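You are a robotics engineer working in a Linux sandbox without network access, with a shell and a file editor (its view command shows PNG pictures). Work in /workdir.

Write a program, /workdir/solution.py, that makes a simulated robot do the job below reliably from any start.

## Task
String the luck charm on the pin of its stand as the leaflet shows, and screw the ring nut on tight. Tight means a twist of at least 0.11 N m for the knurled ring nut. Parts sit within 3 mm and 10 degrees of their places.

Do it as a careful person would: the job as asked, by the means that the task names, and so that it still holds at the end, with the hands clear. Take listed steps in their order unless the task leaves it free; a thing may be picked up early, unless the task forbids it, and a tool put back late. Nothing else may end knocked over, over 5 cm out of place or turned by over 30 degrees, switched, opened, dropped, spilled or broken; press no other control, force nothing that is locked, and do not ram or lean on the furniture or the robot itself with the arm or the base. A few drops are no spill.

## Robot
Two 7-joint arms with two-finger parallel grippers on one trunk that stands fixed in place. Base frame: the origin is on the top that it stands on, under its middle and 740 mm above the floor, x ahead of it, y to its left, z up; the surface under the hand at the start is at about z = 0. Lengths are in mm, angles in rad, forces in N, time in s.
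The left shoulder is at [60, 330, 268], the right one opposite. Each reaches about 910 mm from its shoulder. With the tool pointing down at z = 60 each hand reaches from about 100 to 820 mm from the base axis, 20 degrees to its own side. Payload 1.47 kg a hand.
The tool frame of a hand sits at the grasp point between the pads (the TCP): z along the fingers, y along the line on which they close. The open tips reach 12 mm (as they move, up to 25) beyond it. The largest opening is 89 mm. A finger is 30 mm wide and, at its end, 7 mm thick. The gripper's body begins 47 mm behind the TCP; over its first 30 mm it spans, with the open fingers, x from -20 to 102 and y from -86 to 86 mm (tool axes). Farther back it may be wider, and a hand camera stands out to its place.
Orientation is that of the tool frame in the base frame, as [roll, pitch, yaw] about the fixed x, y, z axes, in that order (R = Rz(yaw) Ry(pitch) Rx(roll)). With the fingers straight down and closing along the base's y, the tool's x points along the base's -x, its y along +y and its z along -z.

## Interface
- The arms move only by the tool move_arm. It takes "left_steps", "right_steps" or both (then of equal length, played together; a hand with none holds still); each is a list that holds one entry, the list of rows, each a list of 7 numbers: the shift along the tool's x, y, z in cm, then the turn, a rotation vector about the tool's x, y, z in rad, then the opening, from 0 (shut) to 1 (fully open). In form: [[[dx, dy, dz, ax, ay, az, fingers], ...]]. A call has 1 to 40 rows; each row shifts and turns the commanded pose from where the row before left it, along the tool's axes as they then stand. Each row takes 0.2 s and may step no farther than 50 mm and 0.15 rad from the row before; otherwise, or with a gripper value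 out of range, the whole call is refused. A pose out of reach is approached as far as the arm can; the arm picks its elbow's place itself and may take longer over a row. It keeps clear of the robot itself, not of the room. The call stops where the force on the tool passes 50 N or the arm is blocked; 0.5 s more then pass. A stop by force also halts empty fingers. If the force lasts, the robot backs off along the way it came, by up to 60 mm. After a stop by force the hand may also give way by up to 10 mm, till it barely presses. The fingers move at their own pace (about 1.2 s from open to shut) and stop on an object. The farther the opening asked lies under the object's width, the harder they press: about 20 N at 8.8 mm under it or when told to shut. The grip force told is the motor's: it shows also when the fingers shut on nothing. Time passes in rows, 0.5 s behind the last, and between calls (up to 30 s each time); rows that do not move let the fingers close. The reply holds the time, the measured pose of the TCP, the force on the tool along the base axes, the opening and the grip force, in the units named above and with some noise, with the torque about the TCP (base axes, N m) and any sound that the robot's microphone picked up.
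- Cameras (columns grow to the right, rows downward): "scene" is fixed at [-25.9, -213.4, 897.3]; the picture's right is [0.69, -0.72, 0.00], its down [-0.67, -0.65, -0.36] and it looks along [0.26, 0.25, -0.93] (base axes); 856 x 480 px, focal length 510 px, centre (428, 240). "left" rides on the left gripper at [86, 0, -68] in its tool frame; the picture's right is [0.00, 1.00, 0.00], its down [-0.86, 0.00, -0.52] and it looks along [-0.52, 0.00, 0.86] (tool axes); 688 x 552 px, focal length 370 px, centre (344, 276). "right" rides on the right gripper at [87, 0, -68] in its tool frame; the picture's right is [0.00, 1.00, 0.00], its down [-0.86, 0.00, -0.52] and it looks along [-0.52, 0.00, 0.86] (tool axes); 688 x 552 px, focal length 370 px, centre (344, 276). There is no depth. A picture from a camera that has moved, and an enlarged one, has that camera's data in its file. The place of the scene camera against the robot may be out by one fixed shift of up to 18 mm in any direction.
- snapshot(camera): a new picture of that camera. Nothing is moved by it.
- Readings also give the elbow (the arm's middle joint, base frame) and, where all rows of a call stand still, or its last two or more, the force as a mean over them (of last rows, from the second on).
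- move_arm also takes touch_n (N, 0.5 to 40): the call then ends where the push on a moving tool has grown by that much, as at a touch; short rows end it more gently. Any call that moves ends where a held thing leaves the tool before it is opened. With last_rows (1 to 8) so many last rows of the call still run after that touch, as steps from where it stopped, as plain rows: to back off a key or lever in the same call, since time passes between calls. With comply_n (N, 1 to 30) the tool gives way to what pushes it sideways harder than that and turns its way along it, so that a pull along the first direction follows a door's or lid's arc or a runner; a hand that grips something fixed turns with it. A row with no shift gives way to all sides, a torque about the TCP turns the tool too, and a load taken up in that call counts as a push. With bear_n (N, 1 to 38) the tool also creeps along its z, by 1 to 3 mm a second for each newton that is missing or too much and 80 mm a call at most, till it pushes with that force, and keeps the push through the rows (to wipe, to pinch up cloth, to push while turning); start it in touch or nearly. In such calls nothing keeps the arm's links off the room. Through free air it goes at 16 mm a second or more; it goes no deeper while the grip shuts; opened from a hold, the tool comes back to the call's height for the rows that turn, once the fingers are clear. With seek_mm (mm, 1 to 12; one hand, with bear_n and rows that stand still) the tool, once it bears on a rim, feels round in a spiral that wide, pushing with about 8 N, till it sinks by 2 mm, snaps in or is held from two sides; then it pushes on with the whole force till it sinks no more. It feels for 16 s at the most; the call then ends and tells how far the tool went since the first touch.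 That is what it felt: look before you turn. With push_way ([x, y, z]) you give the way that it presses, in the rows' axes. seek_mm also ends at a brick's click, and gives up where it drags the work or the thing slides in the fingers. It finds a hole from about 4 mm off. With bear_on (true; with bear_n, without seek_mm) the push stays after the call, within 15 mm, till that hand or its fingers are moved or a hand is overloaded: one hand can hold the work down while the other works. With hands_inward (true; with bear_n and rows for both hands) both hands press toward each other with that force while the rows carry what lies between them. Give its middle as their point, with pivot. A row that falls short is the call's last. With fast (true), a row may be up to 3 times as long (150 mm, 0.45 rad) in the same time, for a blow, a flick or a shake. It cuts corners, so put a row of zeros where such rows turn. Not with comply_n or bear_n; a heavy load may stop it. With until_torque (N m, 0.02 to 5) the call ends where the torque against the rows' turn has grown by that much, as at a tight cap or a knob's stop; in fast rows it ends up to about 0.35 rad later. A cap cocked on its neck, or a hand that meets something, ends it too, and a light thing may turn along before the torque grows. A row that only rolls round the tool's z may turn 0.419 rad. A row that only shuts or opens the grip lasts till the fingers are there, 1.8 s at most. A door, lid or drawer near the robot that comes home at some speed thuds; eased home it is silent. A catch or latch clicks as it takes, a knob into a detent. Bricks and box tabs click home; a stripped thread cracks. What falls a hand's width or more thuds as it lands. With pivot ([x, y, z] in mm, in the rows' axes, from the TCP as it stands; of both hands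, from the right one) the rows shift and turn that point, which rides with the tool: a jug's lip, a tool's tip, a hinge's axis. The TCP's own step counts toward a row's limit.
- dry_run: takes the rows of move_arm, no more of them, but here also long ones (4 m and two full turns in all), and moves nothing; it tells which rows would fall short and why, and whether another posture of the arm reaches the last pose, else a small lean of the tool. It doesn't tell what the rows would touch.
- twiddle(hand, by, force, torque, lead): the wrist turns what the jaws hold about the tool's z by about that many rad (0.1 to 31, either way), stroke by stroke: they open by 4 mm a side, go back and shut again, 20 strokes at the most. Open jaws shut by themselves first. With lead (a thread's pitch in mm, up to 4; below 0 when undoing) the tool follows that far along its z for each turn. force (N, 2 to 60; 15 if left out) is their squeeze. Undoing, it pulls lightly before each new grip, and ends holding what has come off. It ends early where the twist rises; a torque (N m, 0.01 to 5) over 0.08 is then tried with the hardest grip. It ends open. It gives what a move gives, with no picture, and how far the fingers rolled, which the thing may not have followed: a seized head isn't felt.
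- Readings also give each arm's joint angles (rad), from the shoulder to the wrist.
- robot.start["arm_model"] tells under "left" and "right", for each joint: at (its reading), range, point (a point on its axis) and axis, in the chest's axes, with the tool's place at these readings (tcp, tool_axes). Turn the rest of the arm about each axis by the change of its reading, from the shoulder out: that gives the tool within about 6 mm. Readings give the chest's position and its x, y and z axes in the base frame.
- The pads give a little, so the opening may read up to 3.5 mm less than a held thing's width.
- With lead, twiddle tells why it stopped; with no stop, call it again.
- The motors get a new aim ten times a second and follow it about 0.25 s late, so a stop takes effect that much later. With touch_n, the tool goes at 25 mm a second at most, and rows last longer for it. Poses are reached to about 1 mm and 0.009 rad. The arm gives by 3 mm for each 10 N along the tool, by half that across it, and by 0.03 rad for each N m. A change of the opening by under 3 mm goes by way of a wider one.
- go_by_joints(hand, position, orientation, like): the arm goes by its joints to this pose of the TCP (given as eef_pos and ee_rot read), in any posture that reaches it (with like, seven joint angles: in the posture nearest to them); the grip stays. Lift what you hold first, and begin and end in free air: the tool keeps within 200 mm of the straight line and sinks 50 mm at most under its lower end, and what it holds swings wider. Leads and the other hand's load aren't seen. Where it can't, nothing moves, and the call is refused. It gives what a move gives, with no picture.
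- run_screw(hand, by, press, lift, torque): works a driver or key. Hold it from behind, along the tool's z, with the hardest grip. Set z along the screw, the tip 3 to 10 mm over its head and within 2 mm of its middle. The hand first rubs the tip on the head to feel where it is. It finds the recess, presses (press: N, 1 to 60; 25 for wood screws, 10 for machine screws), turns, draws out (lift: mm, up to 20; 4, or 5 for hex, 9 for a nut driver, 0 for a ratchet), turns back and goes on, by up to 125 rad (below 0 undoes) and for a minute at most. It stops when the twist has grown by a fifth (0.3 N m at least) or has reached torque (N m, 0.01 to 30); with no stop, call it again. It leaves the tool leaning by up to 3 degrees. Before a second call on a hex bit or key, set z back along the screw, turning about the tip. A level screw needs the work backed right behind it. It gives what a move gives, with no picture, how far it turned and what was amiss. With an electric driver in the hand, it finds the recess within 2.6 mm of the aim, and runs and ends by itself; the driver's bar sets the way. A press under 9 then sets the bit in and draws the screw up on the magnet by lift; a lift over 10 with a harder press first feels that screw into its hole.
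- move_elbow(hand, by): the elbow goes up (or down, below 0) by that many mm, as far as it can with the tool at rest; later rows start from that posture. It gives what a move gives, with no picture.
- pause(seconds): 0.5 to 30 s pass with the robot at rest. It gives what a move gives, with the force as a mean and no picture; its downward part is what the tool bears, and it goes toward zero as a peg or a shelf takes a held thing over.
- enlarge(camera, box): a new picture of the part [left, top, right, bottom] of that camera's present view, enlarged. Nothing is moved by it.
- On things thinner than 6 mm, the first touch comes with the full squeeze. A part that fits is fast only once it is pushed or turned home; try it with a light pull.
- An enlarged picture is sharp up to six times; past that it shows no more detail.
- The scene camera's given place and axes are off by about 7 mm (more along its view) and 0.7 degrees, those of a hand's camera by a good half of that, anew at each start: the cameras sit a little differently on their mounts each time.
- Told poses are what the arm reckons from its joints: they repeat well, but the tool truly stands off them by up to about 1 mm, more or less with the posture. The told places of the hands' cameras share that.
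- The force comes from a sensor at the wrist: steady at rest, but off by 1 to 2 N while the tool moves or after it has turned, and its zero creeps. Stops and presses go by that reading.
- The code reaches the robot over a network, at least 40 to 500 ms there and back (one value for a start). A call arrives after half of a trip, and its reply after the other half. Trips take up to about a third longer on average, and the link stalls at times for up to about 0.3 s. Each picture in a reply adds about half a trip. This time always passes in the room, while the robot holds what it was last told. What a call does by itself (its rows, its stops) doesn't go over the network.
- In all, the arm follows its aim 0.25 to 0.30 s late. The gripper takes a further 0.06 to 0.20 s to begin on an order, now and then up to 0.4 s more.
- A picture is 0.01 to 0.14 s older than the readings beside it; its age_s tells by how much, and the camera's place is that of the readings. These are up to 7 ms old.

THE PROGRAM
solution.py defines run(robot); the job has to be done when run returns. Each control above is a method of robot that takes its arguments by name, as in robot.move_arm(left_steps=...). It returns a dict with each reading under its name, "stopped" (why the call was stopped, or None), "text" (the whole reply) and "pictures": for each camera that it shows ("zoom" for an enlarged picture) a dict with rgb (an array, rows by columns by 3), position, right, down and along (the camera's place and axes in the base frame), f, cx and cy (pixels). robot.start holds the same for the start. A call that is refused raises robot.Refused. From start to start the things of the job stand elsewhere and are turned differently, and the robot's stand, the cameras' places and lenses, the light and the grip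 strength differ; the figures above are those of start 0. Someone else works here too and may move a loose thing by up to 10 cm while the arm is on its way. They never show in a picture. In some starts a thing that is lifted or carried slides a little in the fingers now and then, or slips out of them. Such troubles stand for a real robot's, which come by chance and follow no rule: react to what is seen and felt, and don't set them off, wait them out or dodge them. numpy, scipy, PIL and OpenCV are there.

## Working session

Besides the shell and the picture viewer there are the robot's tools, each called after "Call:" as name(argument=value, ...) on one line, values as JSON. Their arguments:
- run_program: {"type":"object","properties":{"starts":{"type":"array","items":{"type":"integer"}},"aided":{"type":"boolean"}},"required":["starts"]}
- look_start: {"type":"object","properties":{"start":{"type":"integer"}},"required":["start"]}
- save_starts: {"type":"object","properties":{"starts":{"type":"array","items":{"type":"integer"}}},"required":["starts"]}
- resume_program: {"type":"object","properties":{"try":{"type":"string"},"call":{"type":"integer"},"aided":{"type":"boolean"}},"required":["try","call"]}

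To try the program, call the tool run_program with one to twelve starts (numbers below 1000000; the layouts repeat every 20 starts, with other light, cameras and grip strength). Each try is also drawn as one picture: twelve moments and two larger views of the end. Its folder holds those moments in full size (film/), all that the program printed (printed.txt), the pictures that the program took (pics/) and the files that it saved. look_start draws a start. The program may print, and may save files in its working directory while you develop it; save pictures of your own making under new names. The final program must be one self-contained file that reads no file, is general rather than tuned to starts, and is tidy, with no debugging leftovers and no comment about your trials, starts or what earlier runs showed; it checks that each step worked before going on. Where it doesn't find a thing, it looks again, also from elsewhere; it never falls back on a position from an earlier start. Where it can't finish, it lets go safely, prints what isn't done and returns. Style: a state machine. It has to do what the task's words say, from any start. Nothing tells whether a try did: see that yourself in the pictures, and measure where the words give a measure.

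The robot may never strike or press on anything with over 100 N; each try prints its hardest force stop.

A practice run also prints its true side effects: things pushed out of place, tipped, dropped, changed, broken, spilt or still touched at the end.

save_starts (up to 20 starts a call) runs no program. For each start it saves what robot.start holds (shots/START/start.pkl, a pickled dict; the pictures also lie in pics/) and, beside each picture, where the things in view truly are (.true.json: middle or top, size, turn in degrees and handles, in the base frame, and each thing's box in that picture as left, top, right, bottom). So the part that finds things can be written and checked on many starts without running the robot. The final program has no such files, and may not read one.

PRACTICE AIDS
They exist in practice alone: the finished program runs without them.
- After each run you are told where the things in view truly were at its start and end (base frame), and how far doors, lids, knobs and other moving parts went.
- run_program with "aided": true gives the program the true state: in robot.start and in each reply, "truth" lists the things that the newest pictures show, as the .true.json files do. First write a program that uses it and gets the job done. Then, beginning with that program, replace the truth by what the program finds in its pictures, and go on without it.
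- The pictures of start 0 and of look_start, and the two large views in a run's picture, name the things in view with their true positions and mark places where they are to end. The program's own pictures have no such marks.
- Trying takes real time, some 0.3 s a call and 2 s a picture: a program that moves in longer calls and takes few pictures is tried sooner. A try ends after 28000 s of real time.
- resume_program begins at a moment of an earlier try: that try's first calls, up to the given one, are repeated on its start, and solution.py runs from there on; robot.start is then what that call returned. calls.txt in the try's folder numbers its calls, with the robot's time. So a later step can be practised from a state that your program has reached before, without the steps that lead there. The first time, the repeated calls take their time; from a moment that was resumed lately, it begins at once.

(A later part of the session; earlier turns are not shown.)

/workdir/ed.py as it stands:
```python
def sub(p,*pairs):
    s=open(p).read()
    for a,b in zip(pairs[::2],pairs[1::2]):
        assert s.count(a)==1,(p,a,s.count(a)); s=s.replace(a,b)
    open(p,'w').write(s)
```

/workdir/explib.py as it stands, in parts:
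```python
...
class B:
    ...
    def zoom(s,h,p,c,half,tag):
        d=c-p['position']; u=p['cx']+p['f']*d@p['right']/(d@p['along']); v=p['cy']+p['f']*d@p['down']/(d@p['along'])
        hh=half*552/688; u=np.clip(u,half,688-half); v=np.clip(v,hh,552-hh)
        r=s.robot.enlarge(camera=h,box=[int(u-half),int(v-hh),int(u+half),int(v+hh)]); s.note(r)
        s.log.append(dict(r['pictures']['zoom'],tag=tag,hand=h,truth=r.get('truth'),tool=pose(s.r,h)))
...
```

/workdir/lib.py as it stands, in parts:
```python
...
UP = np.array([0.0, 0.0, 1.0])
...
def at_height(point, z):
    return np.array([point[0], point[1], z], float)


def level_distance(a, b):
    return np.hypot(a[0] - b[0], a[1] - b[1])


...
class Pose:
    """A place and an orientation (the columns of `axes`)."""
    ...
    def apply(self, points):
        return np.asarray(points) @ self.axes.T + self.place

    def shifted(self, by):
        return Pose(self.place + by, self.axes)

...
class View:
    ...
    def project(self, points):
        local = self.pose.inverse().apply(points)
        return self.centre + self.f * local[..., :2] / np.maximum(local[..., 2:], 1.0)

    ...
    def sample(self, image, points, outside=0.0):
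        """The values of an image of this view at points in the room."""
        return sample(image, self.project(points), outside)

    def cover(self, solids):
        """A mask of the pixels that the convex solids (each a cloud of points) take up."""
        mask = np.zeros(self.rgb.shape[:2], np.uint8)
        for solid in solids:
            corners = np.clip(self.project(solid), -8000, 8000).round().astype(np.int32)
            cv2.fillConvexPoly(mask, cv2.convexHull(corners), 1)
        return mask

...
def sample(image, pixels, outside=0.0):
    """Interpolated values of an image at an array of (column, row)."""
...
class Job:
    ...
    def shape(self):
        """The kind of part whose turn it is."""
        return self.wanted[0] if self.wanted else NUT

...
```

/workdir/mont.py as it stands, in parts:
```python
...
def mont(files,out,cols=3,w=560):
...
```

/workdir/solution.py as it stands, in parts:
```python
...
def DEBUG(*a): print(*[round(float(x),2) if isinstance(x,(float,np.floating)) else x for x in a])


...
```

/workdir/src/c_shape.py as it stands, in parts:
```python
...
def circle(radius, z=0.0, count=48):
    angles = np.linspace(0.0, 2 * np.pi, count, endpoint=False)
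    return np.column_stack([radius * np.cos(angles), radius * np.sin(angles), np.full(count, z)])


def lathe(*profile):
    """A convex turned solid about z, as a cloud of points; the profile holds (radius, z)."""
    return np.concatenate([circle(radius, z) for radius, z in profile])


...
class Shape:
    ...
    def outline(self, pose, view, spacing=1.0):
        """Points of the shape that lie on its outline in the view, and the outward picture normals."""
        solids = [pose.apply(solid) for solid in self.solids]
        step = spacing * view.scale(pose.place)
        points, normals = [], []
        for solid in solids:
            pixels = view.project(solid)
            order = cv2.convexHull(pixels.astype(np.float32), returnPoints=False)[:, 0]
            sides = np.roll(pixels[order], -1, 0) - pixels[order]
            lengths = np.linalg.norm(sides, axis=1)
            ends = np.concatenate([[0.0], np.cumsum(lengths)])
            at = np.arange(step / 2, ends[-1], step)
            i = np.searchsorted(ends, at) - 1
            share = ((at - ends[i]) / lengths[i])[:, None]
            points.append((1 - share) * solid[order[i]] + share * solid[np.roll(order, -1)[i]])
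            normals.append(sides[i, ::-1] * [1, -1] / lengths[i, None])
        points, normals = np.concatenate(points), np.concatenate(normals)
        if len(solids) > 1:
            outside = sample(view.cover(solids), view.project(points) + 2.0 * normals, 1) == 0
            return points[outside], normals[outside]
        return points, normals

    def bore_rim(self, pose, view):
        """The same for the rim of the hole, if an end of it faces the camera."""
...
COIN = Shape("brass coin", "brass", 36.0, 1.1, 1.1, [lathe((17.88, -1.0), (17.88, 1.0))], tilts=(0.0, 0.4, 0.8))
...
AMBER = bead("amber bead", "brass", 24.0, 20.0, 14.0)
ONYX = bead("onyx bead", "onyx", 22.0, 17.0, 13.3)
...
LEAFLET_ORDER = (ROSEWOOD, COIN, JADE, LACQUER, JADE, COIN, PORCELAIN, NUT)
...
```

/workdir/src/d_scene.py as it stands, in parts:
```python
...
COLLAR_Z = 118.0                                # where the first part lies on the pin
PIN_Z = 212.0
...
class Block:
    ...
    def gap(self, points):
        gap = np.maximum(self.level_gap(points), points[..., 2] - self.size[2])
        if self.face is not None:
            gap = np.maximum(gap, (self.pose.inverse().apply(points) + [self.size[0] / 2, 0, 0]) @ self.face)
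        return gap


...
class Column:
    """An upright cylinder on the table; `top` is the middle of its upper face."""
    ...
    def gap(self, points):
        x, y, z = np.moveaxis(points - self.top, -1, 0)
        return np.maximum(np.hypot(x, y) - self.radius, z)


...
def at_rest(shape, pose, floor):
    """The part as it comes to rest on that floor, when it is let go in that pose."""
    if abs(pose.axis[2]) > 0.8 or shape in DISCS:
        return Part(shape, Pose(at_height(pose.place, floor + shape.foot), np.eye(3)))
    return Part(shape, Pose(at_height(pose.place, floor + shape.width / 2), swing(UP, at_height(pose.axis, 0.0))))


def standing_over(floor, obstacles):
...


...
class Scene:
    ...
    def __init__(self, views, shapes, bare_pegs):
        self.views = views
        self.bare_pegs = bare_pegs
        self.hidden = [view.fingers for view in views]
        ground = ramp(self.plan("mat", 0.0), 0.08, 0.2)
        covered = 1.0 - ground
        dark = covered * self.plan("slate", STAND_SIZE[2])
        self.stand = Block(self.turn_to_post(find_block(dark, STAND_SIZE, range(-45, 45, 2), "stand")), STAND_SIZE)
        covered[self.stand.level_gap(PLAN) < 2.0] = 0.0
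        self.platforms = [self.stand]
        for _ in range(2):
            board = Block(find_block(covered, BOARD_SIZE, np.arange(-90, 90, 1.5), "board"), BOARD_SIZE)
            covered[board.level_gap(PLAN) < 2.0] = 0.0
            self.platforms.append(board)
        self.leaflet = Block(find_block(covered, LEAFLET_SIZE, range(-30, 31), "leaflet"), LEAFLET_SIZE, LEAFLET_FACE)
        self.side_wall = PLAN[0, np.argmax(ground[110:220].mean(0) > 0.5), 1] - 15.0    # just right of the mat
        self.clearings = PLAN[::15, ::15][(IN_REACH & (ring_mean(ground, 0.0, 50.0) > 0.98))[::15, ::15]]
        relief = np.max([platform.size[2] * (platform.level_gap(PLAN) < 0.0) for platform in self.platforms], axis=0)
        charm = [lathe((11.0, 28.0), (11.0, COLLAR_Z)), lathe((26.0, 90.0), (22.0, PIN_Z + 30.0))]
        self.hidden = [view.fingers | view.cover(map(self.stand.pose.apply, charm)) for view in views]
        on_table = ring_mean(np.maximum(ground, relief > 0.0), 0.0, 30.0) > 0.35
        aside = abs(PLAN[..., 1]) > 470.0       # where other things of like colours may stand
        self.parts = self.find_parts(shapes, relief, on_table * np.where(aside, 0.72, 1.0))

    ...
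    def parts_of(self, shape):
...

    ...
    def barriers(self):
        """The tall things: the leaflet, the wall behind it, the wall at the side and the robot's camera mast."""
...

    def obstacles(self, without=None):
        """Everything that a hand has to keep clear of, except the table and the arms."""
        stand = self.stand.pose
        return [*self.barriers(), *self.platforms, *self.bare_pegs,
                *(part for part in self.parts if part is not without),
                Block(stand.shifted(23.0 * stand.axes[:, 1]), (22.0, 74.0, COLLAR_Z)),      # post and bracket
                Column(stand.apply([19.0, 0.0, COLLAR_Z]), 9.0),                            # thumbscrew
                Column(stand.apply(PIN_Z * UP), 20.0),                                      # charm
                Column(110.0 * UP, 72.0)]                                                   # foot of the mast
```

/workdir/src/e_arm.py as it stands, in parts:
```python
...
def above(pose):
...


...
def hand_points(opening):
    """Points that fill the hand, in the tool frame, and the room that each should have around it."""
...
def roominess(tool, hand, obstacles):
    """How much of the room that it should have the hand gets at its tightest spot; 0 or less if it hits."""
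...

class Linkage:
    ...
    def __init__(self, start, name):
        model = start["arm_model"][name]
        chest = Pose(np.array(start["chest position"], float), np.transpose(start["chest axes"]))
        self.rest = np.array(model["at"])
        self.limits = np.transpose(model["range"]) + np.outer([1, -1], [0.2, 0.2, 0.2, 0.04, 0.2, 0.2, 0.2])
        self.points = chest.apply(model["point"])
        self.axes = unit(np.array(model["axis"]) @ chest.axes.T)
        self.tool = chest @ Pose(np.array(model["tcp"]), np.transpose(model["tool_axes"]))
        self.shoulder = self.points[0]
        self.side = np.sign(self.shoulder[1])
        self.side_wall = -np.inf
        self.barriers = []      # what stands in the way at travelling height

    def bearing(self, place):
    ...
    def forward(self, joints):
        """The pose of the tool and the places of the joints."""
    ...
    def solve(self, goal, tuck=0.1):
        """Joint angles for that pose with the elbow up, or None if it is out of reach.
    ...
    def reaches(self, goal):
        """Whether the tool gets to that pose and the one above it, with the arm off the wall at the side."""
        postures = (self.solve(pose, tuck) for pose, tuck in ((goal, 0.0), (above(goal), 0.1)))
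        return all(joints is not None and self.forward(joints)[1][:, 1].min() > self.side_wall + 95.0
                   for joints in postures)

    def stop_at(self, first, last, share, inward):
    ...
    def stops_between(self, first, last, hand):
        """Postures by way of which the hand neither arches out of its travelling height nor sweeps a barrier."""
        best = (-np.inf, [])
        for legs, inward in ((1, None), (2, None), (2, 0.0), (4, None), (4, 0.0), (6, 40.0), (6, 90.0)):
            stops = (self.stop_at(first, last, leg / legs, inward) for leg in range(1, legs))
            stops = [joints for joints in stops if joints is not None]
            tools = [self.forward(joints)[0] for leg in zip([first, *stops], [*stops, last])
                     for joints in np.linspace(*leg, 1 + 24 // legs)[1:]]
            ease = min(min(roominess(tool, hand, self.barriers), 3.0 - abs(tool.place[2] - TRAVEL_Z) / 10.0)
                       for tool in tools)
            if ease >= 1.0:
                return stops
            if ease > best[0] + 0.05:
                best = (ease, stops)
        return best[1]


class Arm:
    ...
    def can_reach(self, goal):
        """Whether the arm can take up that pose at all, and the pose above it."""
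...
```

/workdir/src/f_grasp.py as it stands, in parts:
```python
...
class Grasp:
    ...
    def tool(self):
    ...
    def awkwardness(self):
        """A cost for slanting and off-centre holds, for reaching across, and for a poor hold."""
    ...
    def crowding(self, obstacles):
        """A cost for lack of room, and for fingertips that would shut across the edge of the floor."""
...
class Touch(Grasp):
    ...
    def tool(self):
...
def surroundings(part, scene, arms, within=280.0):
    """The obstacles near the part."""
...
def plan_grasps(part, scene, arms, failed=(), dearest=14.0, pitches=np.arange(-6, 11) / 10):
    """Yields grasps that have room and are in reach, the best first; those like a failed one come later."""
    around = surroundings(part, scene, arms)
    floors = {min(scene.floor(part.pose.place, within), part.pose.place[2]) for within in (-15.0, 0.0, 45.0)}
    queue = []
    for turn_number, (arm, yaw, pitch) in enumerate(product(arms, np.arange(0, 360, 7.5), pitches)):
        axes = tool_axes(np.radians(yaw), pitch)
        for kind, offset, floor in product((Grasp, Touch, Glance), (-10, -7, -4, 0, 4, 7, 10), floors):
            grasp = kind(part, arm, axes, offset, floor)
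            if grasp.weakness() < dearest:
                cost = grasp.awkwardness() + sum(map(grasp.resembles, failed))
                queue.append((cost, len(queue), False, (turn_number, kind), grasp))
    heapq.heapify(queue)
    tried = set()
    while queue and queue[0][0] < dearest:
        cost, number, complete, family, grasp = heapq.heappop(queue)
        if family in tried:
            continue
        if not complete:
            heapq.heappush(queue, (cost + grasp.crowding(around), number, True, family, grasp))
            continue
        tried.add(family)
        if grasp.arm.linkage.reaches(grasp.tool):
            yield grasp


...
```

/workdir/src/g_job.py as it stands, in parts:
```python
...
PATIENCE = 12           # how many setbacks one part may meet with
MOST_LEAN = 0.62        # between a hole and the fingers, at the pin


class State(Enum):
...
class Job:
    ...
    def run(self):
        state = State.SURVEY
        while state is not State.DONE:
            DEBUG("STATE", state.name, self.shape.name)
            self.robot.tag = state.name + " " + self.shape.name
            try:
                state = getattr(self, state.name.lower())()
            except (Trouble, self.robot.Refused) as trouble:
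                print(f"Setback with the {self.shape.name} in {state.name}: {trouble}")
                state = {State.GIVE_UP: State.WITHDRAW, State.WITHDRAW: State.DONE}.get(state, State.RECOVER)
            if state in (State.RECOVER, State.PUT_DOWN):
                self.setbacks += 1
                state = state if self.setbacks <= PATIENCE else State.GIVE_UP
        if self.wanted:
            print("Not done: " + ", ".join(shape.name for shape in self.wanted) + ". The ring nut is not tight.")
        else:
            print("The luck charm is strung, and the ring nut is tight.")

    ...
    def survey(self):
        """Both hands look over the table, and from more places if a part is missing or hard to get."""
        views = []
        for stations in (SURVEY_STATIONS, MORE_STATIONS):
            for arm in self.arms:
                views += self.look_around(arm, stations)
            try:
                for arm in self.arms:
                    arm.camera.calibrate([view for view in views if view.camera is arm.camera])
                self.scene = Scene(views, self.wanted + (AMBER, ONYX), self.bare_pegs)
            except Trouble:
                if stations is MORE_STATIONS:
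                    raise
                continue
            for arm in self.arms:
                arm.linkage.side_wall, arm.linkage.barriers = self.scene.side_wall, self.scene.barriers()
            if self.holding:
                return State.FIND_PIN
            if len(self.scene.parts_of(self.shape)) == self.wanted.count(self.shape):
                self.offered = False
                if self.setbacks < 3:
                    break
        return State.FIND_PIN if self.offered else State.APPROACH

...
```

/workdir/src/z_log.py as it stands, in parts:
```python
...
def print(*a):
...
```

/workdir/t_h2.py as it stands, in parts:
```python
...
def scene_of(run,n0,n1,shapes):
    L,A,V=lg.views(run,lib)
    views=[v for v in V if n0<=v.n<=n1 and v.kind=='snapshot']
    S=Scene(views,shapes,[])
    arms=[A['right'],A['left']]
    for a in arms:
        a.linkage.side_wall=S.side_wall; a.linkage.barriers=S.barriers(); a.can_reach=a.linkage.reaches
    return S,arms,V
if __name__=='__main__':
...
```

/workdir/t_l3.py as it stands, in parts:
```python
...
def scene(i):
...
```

```bash
cd /workdir && python3 - <<'EOF'
from ed import sub
sub('src/c_shape.py','''        if len(solids) > 1:
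            outside = sample(view.cover(solids), view.project(points) + 2.0 * normals, 1) == 0
            return points[outside], normals[outside]
        return points, normals
''','''        if len(solids) > 1:
            outside = sample(view.cover(solids), view.project(points) + 2.0 * normals, 1) == 0
            if outside.any():
                return points[outside], normals[outside]
        return points, normals
''')
sub('src/e_arm.py','''        self.side_wall = -np.inf
        self.barriers = []      # what stands in the way at travelling height
''','''        self.scene = None       # what stands round the arm, once that is known
''','''        """Whether the tool gets to that pose and the one above it, with the arm off the wall at the side."""
        postures = (self.solve(pose, tuck) for pose, tuck in ((goal, 0.0), (above(goal), 0.1)))
        return all(joints is not None and self.forward(joints)[1][:, 1].min() > self.side_wall + 95.0
                   for joints in postures)
''','''        """Whether the tool gets to that pose and the one above it, with the arm off the side wall and the charm."""
        for pose, tuck in ((goal, 0.0), (above(goal), 0.1)):
            joints = self.solve(pose, tuck)
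            if joints is None:
                return False
            places = self.forward(joints)[1]
            limbs = np.linspace(places[:-1], places[1:], 8)
            if limbs[..., 1].min() < self.scene.side_wall + 95.0 or self.scene.charm.gap(limbs).min() < 40.0:
                return False
        return True
''','''        best = (-np.inf, [])
        for legs''','''        best, barriers = (-np.inf, []), self.scene.barriers() if self.scene else []
        for legs''','roominess(tool, hand, self.barriers)','roominess(tool, hand, barriers)')
sub('src/d_scene.py','''        self.platforms = [self.stand]
''','''        self.charm = Column(self.stand.pose.apply(PIN_Z * UP), 20.0)
        self.platforms = [self.stand]
''','''        charm = [lathe((11.0, 28.0), (11.0, COLLAR_Z)), lathe((26.0, 90.0), (22.0, PIN_Z + 30.0))]
        self.hidden = [view.fingers | view.cover(map(self.stand.pose.apply, charm)) for view in views]
''','''        strung = [lathe((11.0, 28.0), (11.0, COLLAR_Z)), lathe((26.0, 90.0), (22.0, PIN_Z + 30.0))]
        self.hidden = [view.fingers | view.cover(map(self.stand.pose.apply, strung)) for view in views]
''','''        return [*self.barriers(), *self.platforms, *self.bare_pegs,''','''        return [*self.barriers(), *self.platforms, *self.bare_pegs, self.charm,''','''                Column(stand.apply(PIN_Z * UP), 20.0),                                      # charm
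''','')
sub('src/g_job.py','''                arm.linkage.side_wall, arm.linkage.barriers = self.scene.side_wall, self.scene.barriers()
''','''                arm.linkage.scene = self.scene
''','except (Trouble, self.robot.Refused) as trouble:','except (Trouble, self.robot.Refused, *PICTURE_FAULTS) as trouble:',
'''MOST_LEAN = 0.62        # between a hole and the fingers, at the pin
''','''MOST_LEAN = 0.62        # between a hole and the fingers, at the pin
PICTURE_FAULTS = (ValueError, IndexError, cv2.error)    # what a useless picture may raise in the fitting
''')
sub('src/f_grasp.py','sum(map(grasp.resembles, failed))','1.5 * sum(map(grasp.resembles, failed))')
EOF
sed -i 's/a.linkage.side_wall=S.side_wall; a.linkage.barriers=S.barriers();/a.linkage.scene=S;/' t_h2.py
sed -i 's/a.linkage.side_wall=S.side_wall;/a.linkage.scene=S;/' t_mc.py
sed -i 's/^    return S$/    S.charm=Column(S.stand.pose.apply(PIN_Z*UP),20.)\n    return S/' t_l3.py
./mk.sh; cat > t_h3.py <<'EOF'
from t_h2 import *
import itertools
S,arms,V=scene_of('021_start27',290,316,LEAFLET_ORDER+(AMBER,ONYX))
S.bare_pegs.append(Column(np.array([188.,-249,22]),7.))
part=min(S.parts_of(COIN),key=lambda p:level_distance(p.pose.place,[180,-220]))
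part.pose=Pose(np.array([178.66,-220.6,9.1]),np.eye(3))
for touch in itertools.islice(plan_grasps(part,S,arms),2):
    hand=hand_points(touch.opening); start,radius=part.pose.place,18
    around = standing_over(S.floor(start, 0.0), surroundings(part, S, arms, 400.0))
    gaps = np.minimum([obstacle.gap(start) - 1.0 for obstacle in around], radius)
    for distance, direction in product(range(15, 181, 15), circle(1.0, count=24)):
        ways = np.outer(np.linspace(5.0, distance, distance // 8+1), direction)
        floor = S.floor(start + ways[-1], radius)
        goal = at_rest(part.shape, part.pose.shifted(ways[-1]), floor)
        c=[floor == S.floor(goal.pose.place, -radius),all(o.gap(start + ways).min() >= gap for o, gap in zip(around, gaps)),all(roominess(touch.tool.shifted(way), hand, around) > 0.0 for way in ways)]
        if c[1] and c[2]:
            g=next(plan_grasps(goal,S,arms,dearest=4.0),None)
            print(goal.pose.place.round(),c,g and round(g.awkwardness()+g.crowding(surroundings(goal,S,arms)),1),touch.arm.can_reach(touch.tool.shifted(ways[-1])))
    print()
EOF
python3 t_h3.py
```

```text
[ 194. -221.    9.] [False, True, True] None True
[ 193. -217.    9.] [False, True, True] None True
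[ 192. -213.    9.] [False, True, True] None True
[ 166. -213.    9.] [False, True, True] None False
[ 164. -217.    9.] [False, True, True] None False
[ 164. -221.    9.] [False, True, True] None False
[ 164. -224.    9.] [False, True, True] None False
[ 166. -228.    9.] [False, True, True] None False
[ 168. -231.    9.] [False, True, True] None False
[ 193. -224.    9.] [False, True, True] None True
[ 209. -221.    9.] [False, True, True] None True
[ 208. -213.    9.] [False, True, True] None True
[ 150. -213.    9.] [False, True, True] None False
[ 149. -221.    9.] [False, True, True] None False
[ 150. -228.    9.] [False, True, True] 3.4 False
[ 153. -236.    9.] [False, True, True] None False
[ 157. -242.    9.] [False, True, True] None False
[ 208. -228.    9.] [False, True, True] None True
[ 224. -221.    9.] [False, True, True] None True
[ 135. -209.    9.] [False, True, True] None False
[ 134. -221.    9.] [False, True, True] 3.9 False
[ 135. -232.    9.] [False, True, True] 2.4 False
[ 140. -243.    9.] [False, True, True] None False
[ 147. -252.    9.] [False, True, True] None False
[ 222. -232.    9.] [False, True, True] None True
[ 119. -221.    1.] [True, True, True] None False
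[ 121. -236.    1.] [True, True, True] None False
[ 127. -251.    1.] [True, True, True] None False
[ 136. -263.    9.] [False, True, True] None False
[ 104. -221.    1.] [True, True, True] None False
[  89. -221.    1.] [True, True, True] None False
[  74. -221.    1.] [True, True, True] None False

[ 194. -221.    9.] [False, True, True] None True
[ 193. -217.    9.] [False, True, True] None True
[ 192. -213.    9.] [False, True, True] None True
[ 166. -213.    9.] [False, True, True] None True
[ 164. -217.    9.] [False, True, True] None True
[ 164. -221.    9.] [False, True, True] None True
[ 164. -224.    9.] [False, True, True] None True
[ 166. -228.    9.] [False, True, True] None True
[ 168. -231.    9.] [False, True, True] None True
[ 193. -224.    9.] [False, True, True] None True
[ 209. -221.    9.] [False, True, True] None True
[ 208. -213.    9.] [False, True, True] None True
[ 150. -213.    9.] [False, True, True] None False
[ 149. -221.    9.] [False, True, True] None False
[ 150. -228.    9.] [False, True, True] 3.4 False
[ 153. -236.    9.] [False, True, True] None False
[ 157. -242.    9.] [False, True, True] None False
[ 208. -228.    9.] [False, True, True] None True
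[ 224. -221.    9.] [False, True, True] None True
[ 135. -209.    9.] [False, True, True] None False
[ 134. -221.    9.] [False, True, True] 3.9 False
[ 135. -232.    9.] [False, True, True] 2.4 False
[ 140. -243.    9.] [False, True, True] None False
[ 147. -252.    9.] [False, True, True] None False
[ 222. -232.    9.] [False, True, True] None True
[ 119. -221.    1.] [True, True, True] None False
[ 121. -236.    1.] [True, True, True] None False
[ 127. -251.    1.] [True, True, True] None False
[ 136. -263.    9.] [False, True, True] None False
[ 104. -221.    1.] [True, True, True] None False
[  89. -221.    1.] [True, True, True] None False
[  74. -221.    1.] [True, True, True] None False
[  59. -221.    1.] [True, True, True] None False
[  44. -221.    1.] [True, True, True] None False
[  29. -221.    1.] [True, True, True] None False
[  14. -221.    1.] [True, True, True] None False
```

```bash
cd /workdir && cat > mkfinal.sh <<'EOF'
#!/bin/bash
cd /workdir
cat src/[a-h]_*.py | grep -v -e DEBUG -e 'robot\.tag' > solution.py
python3 -m py_compile solution.py; awk 'length>120{print FILENAME": "FNR": "length}' solution.py
python3 -m pyflakes solution.py 2>/dev/null; wc -l solution.py
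EOF
chmod +x mkfinal.sh; ./mkfinal.sh; grep -n "gaps = \[prop" solution.py
```

```text
solution.py: 699: 121
1620 solution.py
699:        gaps = [prop.gap(at_height(pose.place - downhill, floor)) for prop in standing_over(floor, self.obstacles(part))]
```

```bash
cd /workdir && python3 - <<'EOF'
from ed import sub
sub('src/d_scene.py','''        gaps = [prop.gap(at_height(pose.place - downhill, floor)) for prop in standing_over(floor, self.obstacles(part))]
        return 0.88 if min(gaps) < 0.3 * part.shape.width else 0.55
''','''        props = standing_over(floor, self.obstacles(without=part))
        gap = min(prop.gap(at_height(pose.place - downhill, floor)) for prop in props)
        return 0.88 if gap < 0.3 * part.shape.width else 0.55
''')
EOF
./mkfinal.sh
```

```text
1621 solution.py
```

Call:
run_program(starts=[101,104,105,107,110,111,113])

```text
start 101: the program ran to its end; ended at 770 s after 324 calls; force stops 0; side effects: none; picture: runs/022_start101/film.png
truly, at the start (base frame, mm): stringing stand middle [210.0, -61.0, 106.0], turned -95.0 degrees; rosewood bead middle [332.0, -105.0, 9.0], turned 29.0 degrees; large brass coin middle [235.0, -200.0, 19.0], turned -90.0 degrees; jade disc middle [305.0, -200.0, 23.0], turned -90.0 degrees; lacquer bead middle [264.0, 266.0, 13.0], turned -35.0 degrees; jade disc middle [305.0, -275.0, 23.0], turned -90.0 degrees; large brass coin middle [235.0, -275.0, 19.0], turned -90.0 degrees; porcelain bead middle [272.0, 121.0, 17.0], turned -115.0 degrees; knurled ring nut middle [162.0, -214.0, 19.0], turned -85.0 degrees; luck charm leaflet middle [473.0, -69.0, 133.0], turned -91.0 degrees; amber bead middle [307.0, 82.0, 18.0], turned -89.0 degrees; bead board middle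 [270.0, 146.0, 4.0], turned -89.0 degrees; onyx bead middle [234.0, 210.0, 17.0], turned -89.0 degrees; coin board middle [270.0, -265.0, 11.0], turned -90.0 degrees
truly, at the end (base frame, mm): stringing stand middle [210.0, -61.0, 106.0], turned -95.0 degrees; jade disc middle [210.0, -61.0, 143.0], turned -46.0 degrees; lacquer bead middle [210.0, -61.0, 160.0], turned -92.0 degrees; jade disc middle [210.0, -61.0, 178.0], turned -48.0 degrees; large brass coin middle [210.0, -61.0, 184.0], turned -62.0 degrees; porcelain bead middle [210.0, -61.0, 193.0], turned -143.0 degrees; knurled ring nut middle [210.0, -61.0, 221.0], turned -91.0 degrees; red t-shirt middle [149.0, 707.0, 43.0], its own corners (two of the hem, then the upper outer ends) [[68.0, 719.0, 7.0], [157.0, 734.0, 6.0], [168.0, 607.0, 6.0], [95.0, 783.0, 7.0]], the middle of its top edge [237.0, 647.0, 7.0], 16% lying open; coin board middle [270.0, -265.0, 11.0], turned -90.0 degrees; bamboo washing basket middle [50.0, 700.0, 38.0], turned -90.0 degrees; onyx bead middle [234.0, 210.0, 17.0], turned -89.0 degrees
The luck charm is strung, and the ring nut is tight.

start 104: the program ran to its end; ended at 636 s after 325 calls; force stops 0; side effects: none; picture: runs/022_start104/film.png
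truly, at the start (base frame, mm): stringing stand middle [239.0, -16.0, 106.0], turned -96.0 degrees; rosewood bead middle [204.0, 208.0, 17.0], turned -104.0 degrees; large brass coin middle [235.0, -150.0, 19.0], turned -90.0 degrees; jade disc middle [305.0, -150.0, 23.0], turned -90.0 degrees; lacquer bead middle [297.0, 263.0, 21.0], turned -119.0 degrees; jade disc middle [305.0, -225.0, 23.0], turned -90.0 degrees; large brass coin middle [235.0, -225.0, 19.0], turned -90.0 degrees; porcelain bead middle [349.0, 75.0, 9.0], turned 36.0 degrees; knurled ring nut middle [353.0, -2.0, 19.0], turned -69.0 degrees; luck charm leaflet middle [480.0, -15.0, 133.0], turned -90.0 degrees; amber bead middle [301.0, 165.0, 18.0], turned -77.0 degrees; coin board middle [270.0, -215.0, 11.0], turned -90.0 degrees; bead board middle [253.0, 221.0, 4.0], turned -77.0 degrees; onyx bead middle [204.0, 277.0, 17.0], turned -77.0 degrees; braiding stand leaflet middle [481.0, -255.0, 813.0], turned -90.0 degrees
truly, at the end (base frame, mm): stringing stand middle [239.0, -15.0, 106.0], turned -96.0 degrees; rosewood bead middle [239.0, -16.0, 127.0], turned -133.0 degrees; jade disc middle [239.0, -16.0, 143.0], turned -46.0 degrees; lacquer bead middle [239.0, -16.0, 160.0], turned 179.0 degrees; jade disc middle [239.0, -16.0, 178.0], turned -37.0 degrees; large brass coin middle [239.0, -15.0, 184.0], turned -56.0 degrees; porcelain bead middle [239.0, -16.0, 193.0], turned 35.0 degrees; knurled ring nut middle [239.0, -15.0, 221.0], turned -95.0 degrees; red t-shirt middle [149.0, 757.0, 43.0], its own corners (two of the hem, then the upper outer ends) [[68.0, 769.0, 7.0], [157.0, 784.0, 6.0], [168.0, 657.0, 6.0], [95.0, 833.0, 7.0]], the middle of its top edge [237.0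, 697.0, 7.0], 16% lying open; onyx bead middle [204.0, 277.0, 17.0], turned -77.0 degrees; coin board middle [270.0, -215.0, 11.0], turned -90.0 degrees; bamboo washing basket middle [50.0, 750.0, 38.0], turned -90.0 degrees; bead board middle [253.0, 221.0, 4.0], turned -77.0 degrees
The luck charm is strung, and the ring nut is tight.

start 105: the program ran to its end; ended at 805 s after 368 calls; force stops 0; side effects: none; picture: runs/022_start105/film.png
truly, at the start (base frame, mm): stringing stand middle [281.0, -116.0, 106.0], turned -84.0 degrees; rosewood bead middle [349.0, 73.0, 17.0], turned 74.0 degrees; large brass coin middle [285.0, -250.0, 19.0], turned -90.0 degrees; jade disc middle [355.0, -250.0, 23.0], turned -90.0 degrees; lacquer bead middle [338.0, 250.0, 13.0], turned 165.0 degrees; jade disc middle [355.0, -325.0, 23.0], turned -90.0 degrees; large brass coin middle [285.0, -325.0, 19.0], turned -90.0 degrees; porcelain bead middle [401.0, -135.0, 9.0], turned -41.0 degrees; knurled ring nut middle [293.0, -467.0, 19.0], turned 163.0 degrees; luck charm leaflet middle [530.0, -115.0, 133.0], turned -90.0 degrees; amber bead middle [337.0, 24.0, 18.0], turned -85.0 degrees; bead board middle [297.0, 86.0, 4.0], turned -85.0 degrees; coin board middle [320.0, -315.0, 11.0], turned -90.0 degrees
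truly, at the end (base frame, mm): stringing stand middle [281.0, -116.0, 106.0], turned -84.0 degrees; rosewood bead middle [281.0, -117.0, 127.0], turned 58.0 degrees; jade disc middle [280.0, -116.0, 143.0], turned -68.0 degrees; lacquer bead middle [281.0, -116.0, 160.0], turned 118.0 degrees; jade disc middle [281.0, -116.0, 178.0], turned -57.0 degrees; large brass coin middle [281.0, -116.0, 184.0], turned -57.0 degrees; porcelain bead middle [281.0, -116.0, 193.0], turned -21.0 degrees; knurled ring nut middle [281.0, -116.0, 221.0], turned 113.0 degrees; red t-shirt middle [199.0, 657.0, 43.0], its own corners (two of the hem, then the upper outer ends) [[118.0, 669.0, 7.0], [207.0, 684.0, 6.0], [218.0, 557.0, 6.0], [145.0, 733.0, 7.0]], the middle of its top edge [287.0, 597.0, 7.0], 16% lying open; coin board middle [320.0, -315.0, 11.0], turned -90.0 degrees; bamboo washing basket middle [100.0, 650.0, 38.0], turned -90.0 degrees; checked towel middle [-6.0, 650.0, 22.0], its own corners [[-98.0, 749.0, 31.0], [-98.0, 543.0, 34.0], [89.0, 556.0, 6.0], [100.0, 767.0, 6.0]], 36% lying open
Setback with the ring nut in FIND_PIN: the right arm was stopped in row 11 (right hand): the held thing left the tool; the commanded pose is now the measured one
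The luck charm is strung, and the ring nut is tight.

start 107: the program ran to its end; ended at 991 s after 529 calls; force stops 0; side effects: none; picture: runs/022_start107/film.png
truly, at the start (base frame, mm): stringing stand middle [189.0, -124.0, 106.0], turned -93.0 degrees; large brass coin middle [185.0, -250.0, 19.0], turned -90.0 degrees; jade disc middle [255.0, -250.0, 23.0], turned -90.0 degrees; lacquer bead middle [337.0, 164.0, 13.0], turned 123.0 degrees; jade disc middle [255.0, -325.0, 23.0], turned -90.0 degrees; large brass coin middle [185.0, -325.0, 19.0], turned -90.0 degrees; porcelain bead middle [317.0, 248.0, 9.0], turned -9.0 degrees; knurled ring nut middle [272.0, -403.0, 27.0], turned 141.0 degrees; luck charm leaflet middle [419.0, -108.0, 133.0], turned -91.0 degrees; coin board middle [220.0, -315.0, 11.0], turned -90.0 degrees; amber bead middle [238.0, 34.0, 18.0], turned -90.0 degrees; bead board middle [203.0, 99.0, 4.0], turned -90.0 degrees
truly, at the end (base frame, mm): stringing stand middle [189.0, -124.0, 106.0], turned -93.0 degrees; rosewood bead middle [189.0, -125.0, 127.0], turned 156.0 degrees; jade disc middle [189.0, -124.0, 143.0], turned -46.0 degrees; lacquer bead middle [190.0, -124.0, 160.0], turned 156.0 degrees; jade disc middle [189.0, -125.0, 178.0], turned -43.0 degrees; large brass coin middle [189.0, -124.0, 184.0], turned -59.0 degrees; porcelain bead middle [190.0, -124.0, 193.0], turned 7.0 degrees; knurled ring nut middle [189.0, -124.0, 221.0], turned -178.0 degrees; red t-shirt middle [99.0, 657.0, 43.0], its own corners (two of the hem, then the upper outer ends) [[18.0, 669.0, 7.0], [107.0, 684.0, 6.0], [118.0, 557.0, 6.0], [45.0, 733.0, 7.0]], the middle of its top edge [187.0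, 597.0, 7.0], 16% lying open; coin board middle [220.0, -315.0, 11.0], turned -90.0 degrees; bamboo washing basket middle [0.0, 650.0, 38.0], turned -90.0 degrees
Setback with the rosewood bead in PICK: the fingers have shut to 14 mm
Setback with the rosewood bead in APPROACH: no grasp suits it
The luck charm is strung, and the ring nut is tight.

start 110: the program ran to its end; ended at 789 s after 429 calls; force stops 0; side effects: none; picture: runs/022_start110/film.png
truly, at the start (base frame, mm): stringing stand middle [152.0, -15.0, 106.0], turned 18.0 degrees; rosewood bead middle [165.0, 300.0, 9.0], turned 19.0 degrees; large brass coin middle [185.0, -150.0, 19.0], turned -90.0 degrees; jade disc middle [255.0, -150.0, 23.0], turned -90.0 degrees; lacquer bead middle [207.0, 386.0, 13.0], turned 40.0 degrees; jade disc middle [255.0, -225.0, 23.0], turned -90.0 degrees; large brass coin middle [185.0, -225.0, 19.0], turned -90.0 degrees; porcelain bead middle [305.0, 320.0, 9.0], turned 79.0 degrees; knurled ring nut middle [139.0, -203.0, 19.0], turned 102.0 degrees; luck charm leaflet middle [415.0, -10.0, 133.0], turned -91.0 degrees; amber bead middle [255.0, 120.0, 18.0], turned -90.0 degrees; coin board middle [220.0, -215.0, 11.0], turned -90.0 degrees; bead board middle [220.0, 185.0, 4.0], turned -90.0 degrees; onyx bead middle [185.0, 250.0, 17.0], turned -90.0 degrees
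truly, at the end (base frame, mm): stringing stand middle [152.0, -15.0, 106.0], turned 18.0 degrees; rosewood bead middle [152.0, -15.0, 127.0], turned 123.0 degrees; lacquer bead middle [152.0, -15.0, 160.0], turned -10.0 degrees; jade disc middle [152.0, -16.0, 178.0], turned -141.0 degrees; large brass coin middle [152.0, -16.0, 184.0], turned -83.0 degrees; porcelain bead middle [152.0, -15.0, 193.0], turned 105.0 degrees; knurled ring nut middle [152.0, -15.0, 221.0], turned 132.0 degrees; red t-shirt middle [99.0, 757.0, 43.0], its own corners (two of the hem, then the upper outer ends) [[18.0, 769.0, 7.0], [107.0, 784.0, 6.0], [118.0, 657.0, 6.0], [45.0, 833.0, 7.0]], the middle of its top edge [187.0, 697.0, 7.0], 16% lying open; onyx bead middle [185.0, 250.0, 17.0], turned -90.0 degrees; coin board middle [220.0, -215.0, 11.0], turned -90.0 degrees
Setback with the rosewood bead in PICK: it is not to be seen between the fingers
The luck charm is strung, and the ring nut is tight.

start 111: the program ran to its end; ended at 661 s after 322 calls; force stops 0; side effects: none; picture: runs/022_start111/film.png
truly, at the start (base frame, mm): stringing stand middle [289.0, -67.0, 106.0], turned 173.0 degrees; rosewood bead middle [374.0, 268.0, 9.0], turned -87.0 degrees; large brass coin middle [335.0, -200.0, 19.0], turned -90.0 degrees; jade disc middle [405.0, -200.0, 23.0], turned -90.0 degrees; lacquer bead middle [435.0, 149.0, 21.0], turned -94.0 degrees; jade disc middle [405.0, -275.0, 23.0], turned -90.0 degrees; large brass coin middle [335.0, -275.0, 19.0], turned -90.0 degrees; porcelain bead middle [411.0, -89.0, 9.0], turned 173.0 degrees; knurled ring nut middle [320.0, -428.0, 19.0], turned 146.0 degrees; luck charm leaflet middle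 [564.0, -80.0, 133.0], turned -89.0 degrees; amber bead middle [405.0, 70.0, 18.0], turned -90.0 degrees; bead board middle [370.0, 135.0, 4.0], turned -90.0 degrees; coin board middle [370.0, -265.0, 11.0], turned -90.0 degrees; onyx bead middle [335.0, 200.0, 17.0], turned -90.0 degrees
truly, at the end (base frame, mm): stringing stand middle [289.0, -67.0, 106.0], turned 173.0 degrees; rosewood bead middle [289.0, -67.0, 127.0], turned -129.0 degrees; jade disc middle [289.0, -67.0, 143.0], turned -65.0 degrees; lacquer bead middle [290.0, -67.0, 160.0], turned -122.0 degrees; jade disc middle [289.0, -66.0, 178.0], turned -61.0 degrees; large brass coin middle [289.0, -67.0, 184.0], turned -58.0 degrees; porcelain bead middle [289.0, -66.0, 193.0], turned -175.0 degrees; knurled ring nut middle [289.0, -67.0, 221.0], turned -180.0 degrees; red t-shirt middle [249.0, 707.0, 43.0], its own corners (two of the hem, then the upper outer ends) [[168.0, 719.0, 7.0], [257.0, 734.0, 6.0], [268.0, 607.0, 6.0], [195.0, 783.0, 7.0]], the middle of its top edge [337.0, 647.0, 7.0], 16% lying open; bamboo washing basket middle [150.0, 700.0, 38.0], turned -90.0 degrees; coin board middle [370.0, -265.0, 11.0], turned -90.0 degrees; checked towel middle [44.0, 700.0, 22.0], its own corners [[-48.0, 799.0, 31.0], [-48.0, 593.0, 34.0], [139.0, 606.0, 6.0], [150.0, 817.0, 6.0]], 36% lying open; onyx bead middle [335.0, 200.0, 17.0], turned -90.0 degrees
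The luck charm is strung, and the ring nut is tight.

start 113: the program ran to its end; ended at 836 s after 377 calls; force stops 0; side effects: none; picture: runs/022_start113/film.png
truly, at the start (base frame, mm): stringing stand middle [167.0, -71.0, 106.0], turned -85.0 degrees; rosewood bead middle [106.0, 62.0, 9.0], turned -131.0 degrees; large brass coin middle [185.0, -200.0, 19.0], turned -90.0 degrees; jade disc middle [255.0, -200.0, 23.0], turned -90.0 degrees; lacquer bead middle [222.0, 270.0, 13.0], turned -139.0 degrees; jade disc middle [255.0, -275.0, 23.0], turned -90.0 degrees; large brass coin middle [185.0, -275.0, 19.0], turned -90.0 degrees; porcelain bead middle [300.0, -86.0, 9.0], turned -90.0 degrees; knurled ring nut middle [292.0, -129.0, 19.0], turned -55.0 degrees; luck charm leaflet middle [426.0, -53.0, 133.0], turned -89.0 degrees; amber bead middle [256.0, 79.0, 18.0], turned -94.0 degrees; bead board middle [225.0, 146.0, 4.0], turned -94.0 degrees; onyx bead middle [194.0, 213.0, 17.0], turned -94.0 degrees; coin board middle [220.0, -265.0, 11.0], turned -90.0 degrees
truly, at the end (base frame, mm): stringing stand middle [167.0, -71.0, 106.0], turned -85.0 degrees; jade disc middle [167.0, -71.0, 143.0], turned -40.0 degrees; lacquer bead middle [166.0, -71.0, 160.0], turned -110.0 degrees; jade disc middle [166.0, -71.0, 178.0], turned -57.0 degrees; large brass coin middle [167.0, -70.0, 184.0], turned -63.0 degrees; porcelain bead middle [167.0, -71.0, 193.0], turned -81.0 degrees; knurled ring nut middle [167.0, -71.0, 221.0], turned -99.0 degrees; red t-shirt middle [99.0, 707.0, 43.0], its own corners (two of the hem, then the upper outer ends) [[18.0, 719.0, 7.0], [107.0, 734.0, 6.0], [118.0, 607.0, 6.0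], [45.0, 783.0, 7.0]], the middle of its top edge [187.0, 647.0, 7.0], 16% lying open; coin board middle [220.0, -265.0, 11.0], turned -90.0 degrees; bamboo washing basket middle [0.0, 700.0, 38.0], turned -90.0 degrees; onyx bead middle [194.0, 213.0, 17.0], turned -94.0 degrees
Setback with the lacquer bead in FIND_PIN: it found no way there; nothing moved
The luck charm is strung, and the ring nut is tight.
```

```bash
cd /workdir; cp solution.py /tmp/final_v1.py; ls runs/022_start107 runs/022_start107/pics | head -40; head -c 1500 runs/022_start107/calls.txt
```

```text
runs/022_start107:
calls.txt
film
film.png
pics
printed.txt
solution.py

runs/022_start107/pics:
000_left.json
000_left.png
000_right.json
000_right.png
000_scene.json
000_scene.png
006_right.json
006_right.png
008_right.json
008_right.png
010_right.json
010_right.png
013_right.json
013_right.png
015_right.json
015_right.png
018_right.json
018_right.png
020_left.json
020_left.png
022_left.json
022_left.png
025_left.json
025_left.png
027_left.json
027_left.png
030_left.json
030_left.png
032_left.json
032_left.png
042_zoom.json
1 1.6 s go_by_joints
2 3.9 s go_by_joints
3 5.0 s move_arm
4 11.4 s go_by_joints
5 11.6 s snapshot
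6 13.1 s go_by_joints
7 13.2 s snapshot
8 14.7 s go_by_joints
9 14.9 s snapshot
10 17.0 s go_by_joints
11 17.2 s snapshot
12 20.1 s go_by_joints
13 20.2 s snapshot
14 23.0 s go_by_joints
15 23.1 s snapshot
16 25.1 s go_by_joints
17 25.2 s snapshot
18 26.6 s go_by_joints
19 26.7 s snapshot
20 28.3 s go_by_joints
21 28.4 s snapshot
22 30.6 s go_by_joints
23 30.8 s snapshot
24 33.7 s go_by_joints
25 33.8 s snapshot
26 36.6 s go_by_joints
27 36.8 s snapshot
28 59.0 s go_by_joints
29 60.6 s move_arm
30 60.8 s dry_run
31 63.0 s go_by_joints
32 63.1 s dry_run
33 64.6 s move_arm
34 67.7 s move_arm
35 67.9 s enlarge
36 73.6 s move_arm
37 73.7 s enlarge
38 74.3 s dry_run
39 75.4 s move_arm
40 77.7 s move_arm
41 80.3 s move_arm
42 81.5 s move_arm
43 82.9 s move_arm
44 85.6 s pause
45 86.8 s move_arm
46 90.1 s move_arm
47 92.9 s go_by_joints
48 95.8 s go_by_joints
49 96.0 s snapshot
50 97.3 s go_by_joints
51 97.5 s snapshot
52 99.0 s go_by_joints
53 99.2 s snapshot
54 101.4 s go_by_joints
55 101.5 s snapshot
56 104.5 s go_by_joints
57 104.7 s snapshot
58 107.5 s go_by_joints
59 107.6 s snapshot
60 113.6 s go_by_joints
61 115.1 s go_by_joints
62 115.2 s snapshot
63 116.8 s go_by_joints
64 116.9 s snapshot
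65 118.4 s go_by_joints
66 118.5 s snapshot
67 120.7 s go_by_joints
68 120.9 s snapshot
69 123.8 s go_by_joints
70 123.9 s snapshot
71 126.7 s go_by_joints
72 126.9 s snapshot
73 140.3 s go
```

View /workdir/runs/022_start107/film.png

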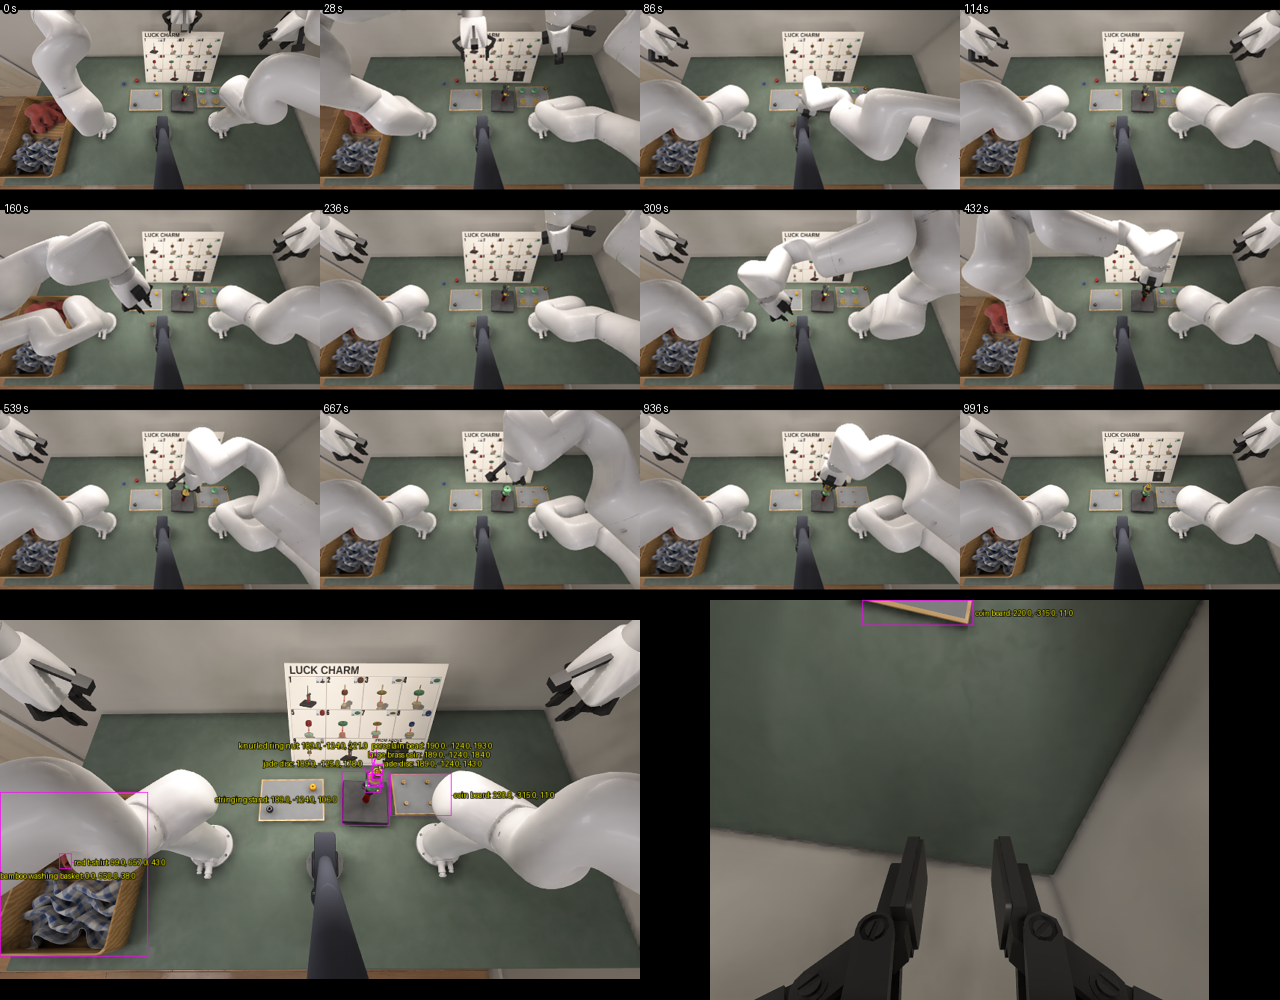

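```bash
cd /workdir && cat mont.py; ls runs/022_start107/pics | grep zoom.png | head -24 | tr '\n' ' '; echo; ls runs/022_start110/pics | grep zoom.png | head -14 | tr '\n' ' '; cat > pm.py <<'EOF'
import sys,glob,cv2,mont
ims=[]
for a in sys.argv[1:]:
    run,i,j=a.split(':')
    for f in sorted(glob.glob('runs/%s/pics/*zoom.png'%run))[int(i):int(j) if j else None]:
        im=cv2.imread(f); cv2.putText(im,run[-3:]+' '+f.split('/')[-1][:3],(5,35),0,1.2,(0,255,255),2); ims.append(im)
mont.mont(ims,'v/m.png',4 if len(ims)<13 else 6,380 if len(ims)<13 else 280)
EOF
python3 pm.py 022_start107:0:6 022_start110:0:6
```

```text
import sys,numpy as np,cv2
def mont(files,out,cols=3,w=560):
    ims=[]
    for f in files:
        im=cv2.imread(f) if isinstance(f,str) else f
        h=int(w*552/688); s=min(w/im.shape[1],h/im.shape[0])
        r=cv2.resize(im,None,fx=s,fy=s,interpolation=cv2.INTER_AREA if s<1 else cv2.INTER_CUBIC)
        c=np.zeros((h,w,3),np.uint8); c[:r.shape[0],:r.shape[1]]=r[:h,:w]
        if isinstance(f,str): cv2.putText(c,f.split('/')[-1],(4,14),0,0.45,(0,255,255),1)
        ims.append(c)
    while len(ims)%cols: ims.append(ims[0]*0)
    cv2.imwrite(out,np.vstack([np.hstack(ims[i:i+cols]) for i in range(0,len(ims),cols)]))
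if __name__=='__main__': mont(sys.argv[3:],'v/m.png',int(sys.argv[1]),int(sys.argv[2]))
042_zoom.png 045_zoom.png 100_zoom.png 102_zoom.png 115_zoom.png 118_zoom.png 131_zoom.png 134_zoom.png 176_zoom.png 179_zoom.png 187_zoom.png 189_zoom.png 198_zoom.png 218_zoom.png 220_zoom.png 228_zoom.png 248_zoom.png 250_zoom.png 253_zoom.png 259_zoom.png 268_zoom.png 278_zoom.png 280_zoom.png 287_zoom.png 
044_zoom.png 047_zoom.png 057_zoom.png 077_zoom.png 079_zoom.png 088_zoom.png 100_zoom.png 102_zoom.png 104_zoom.png 114_zoom.png 126_zoom.png 128_zoom.png 136_zoom.png 152_zoom.png 
```

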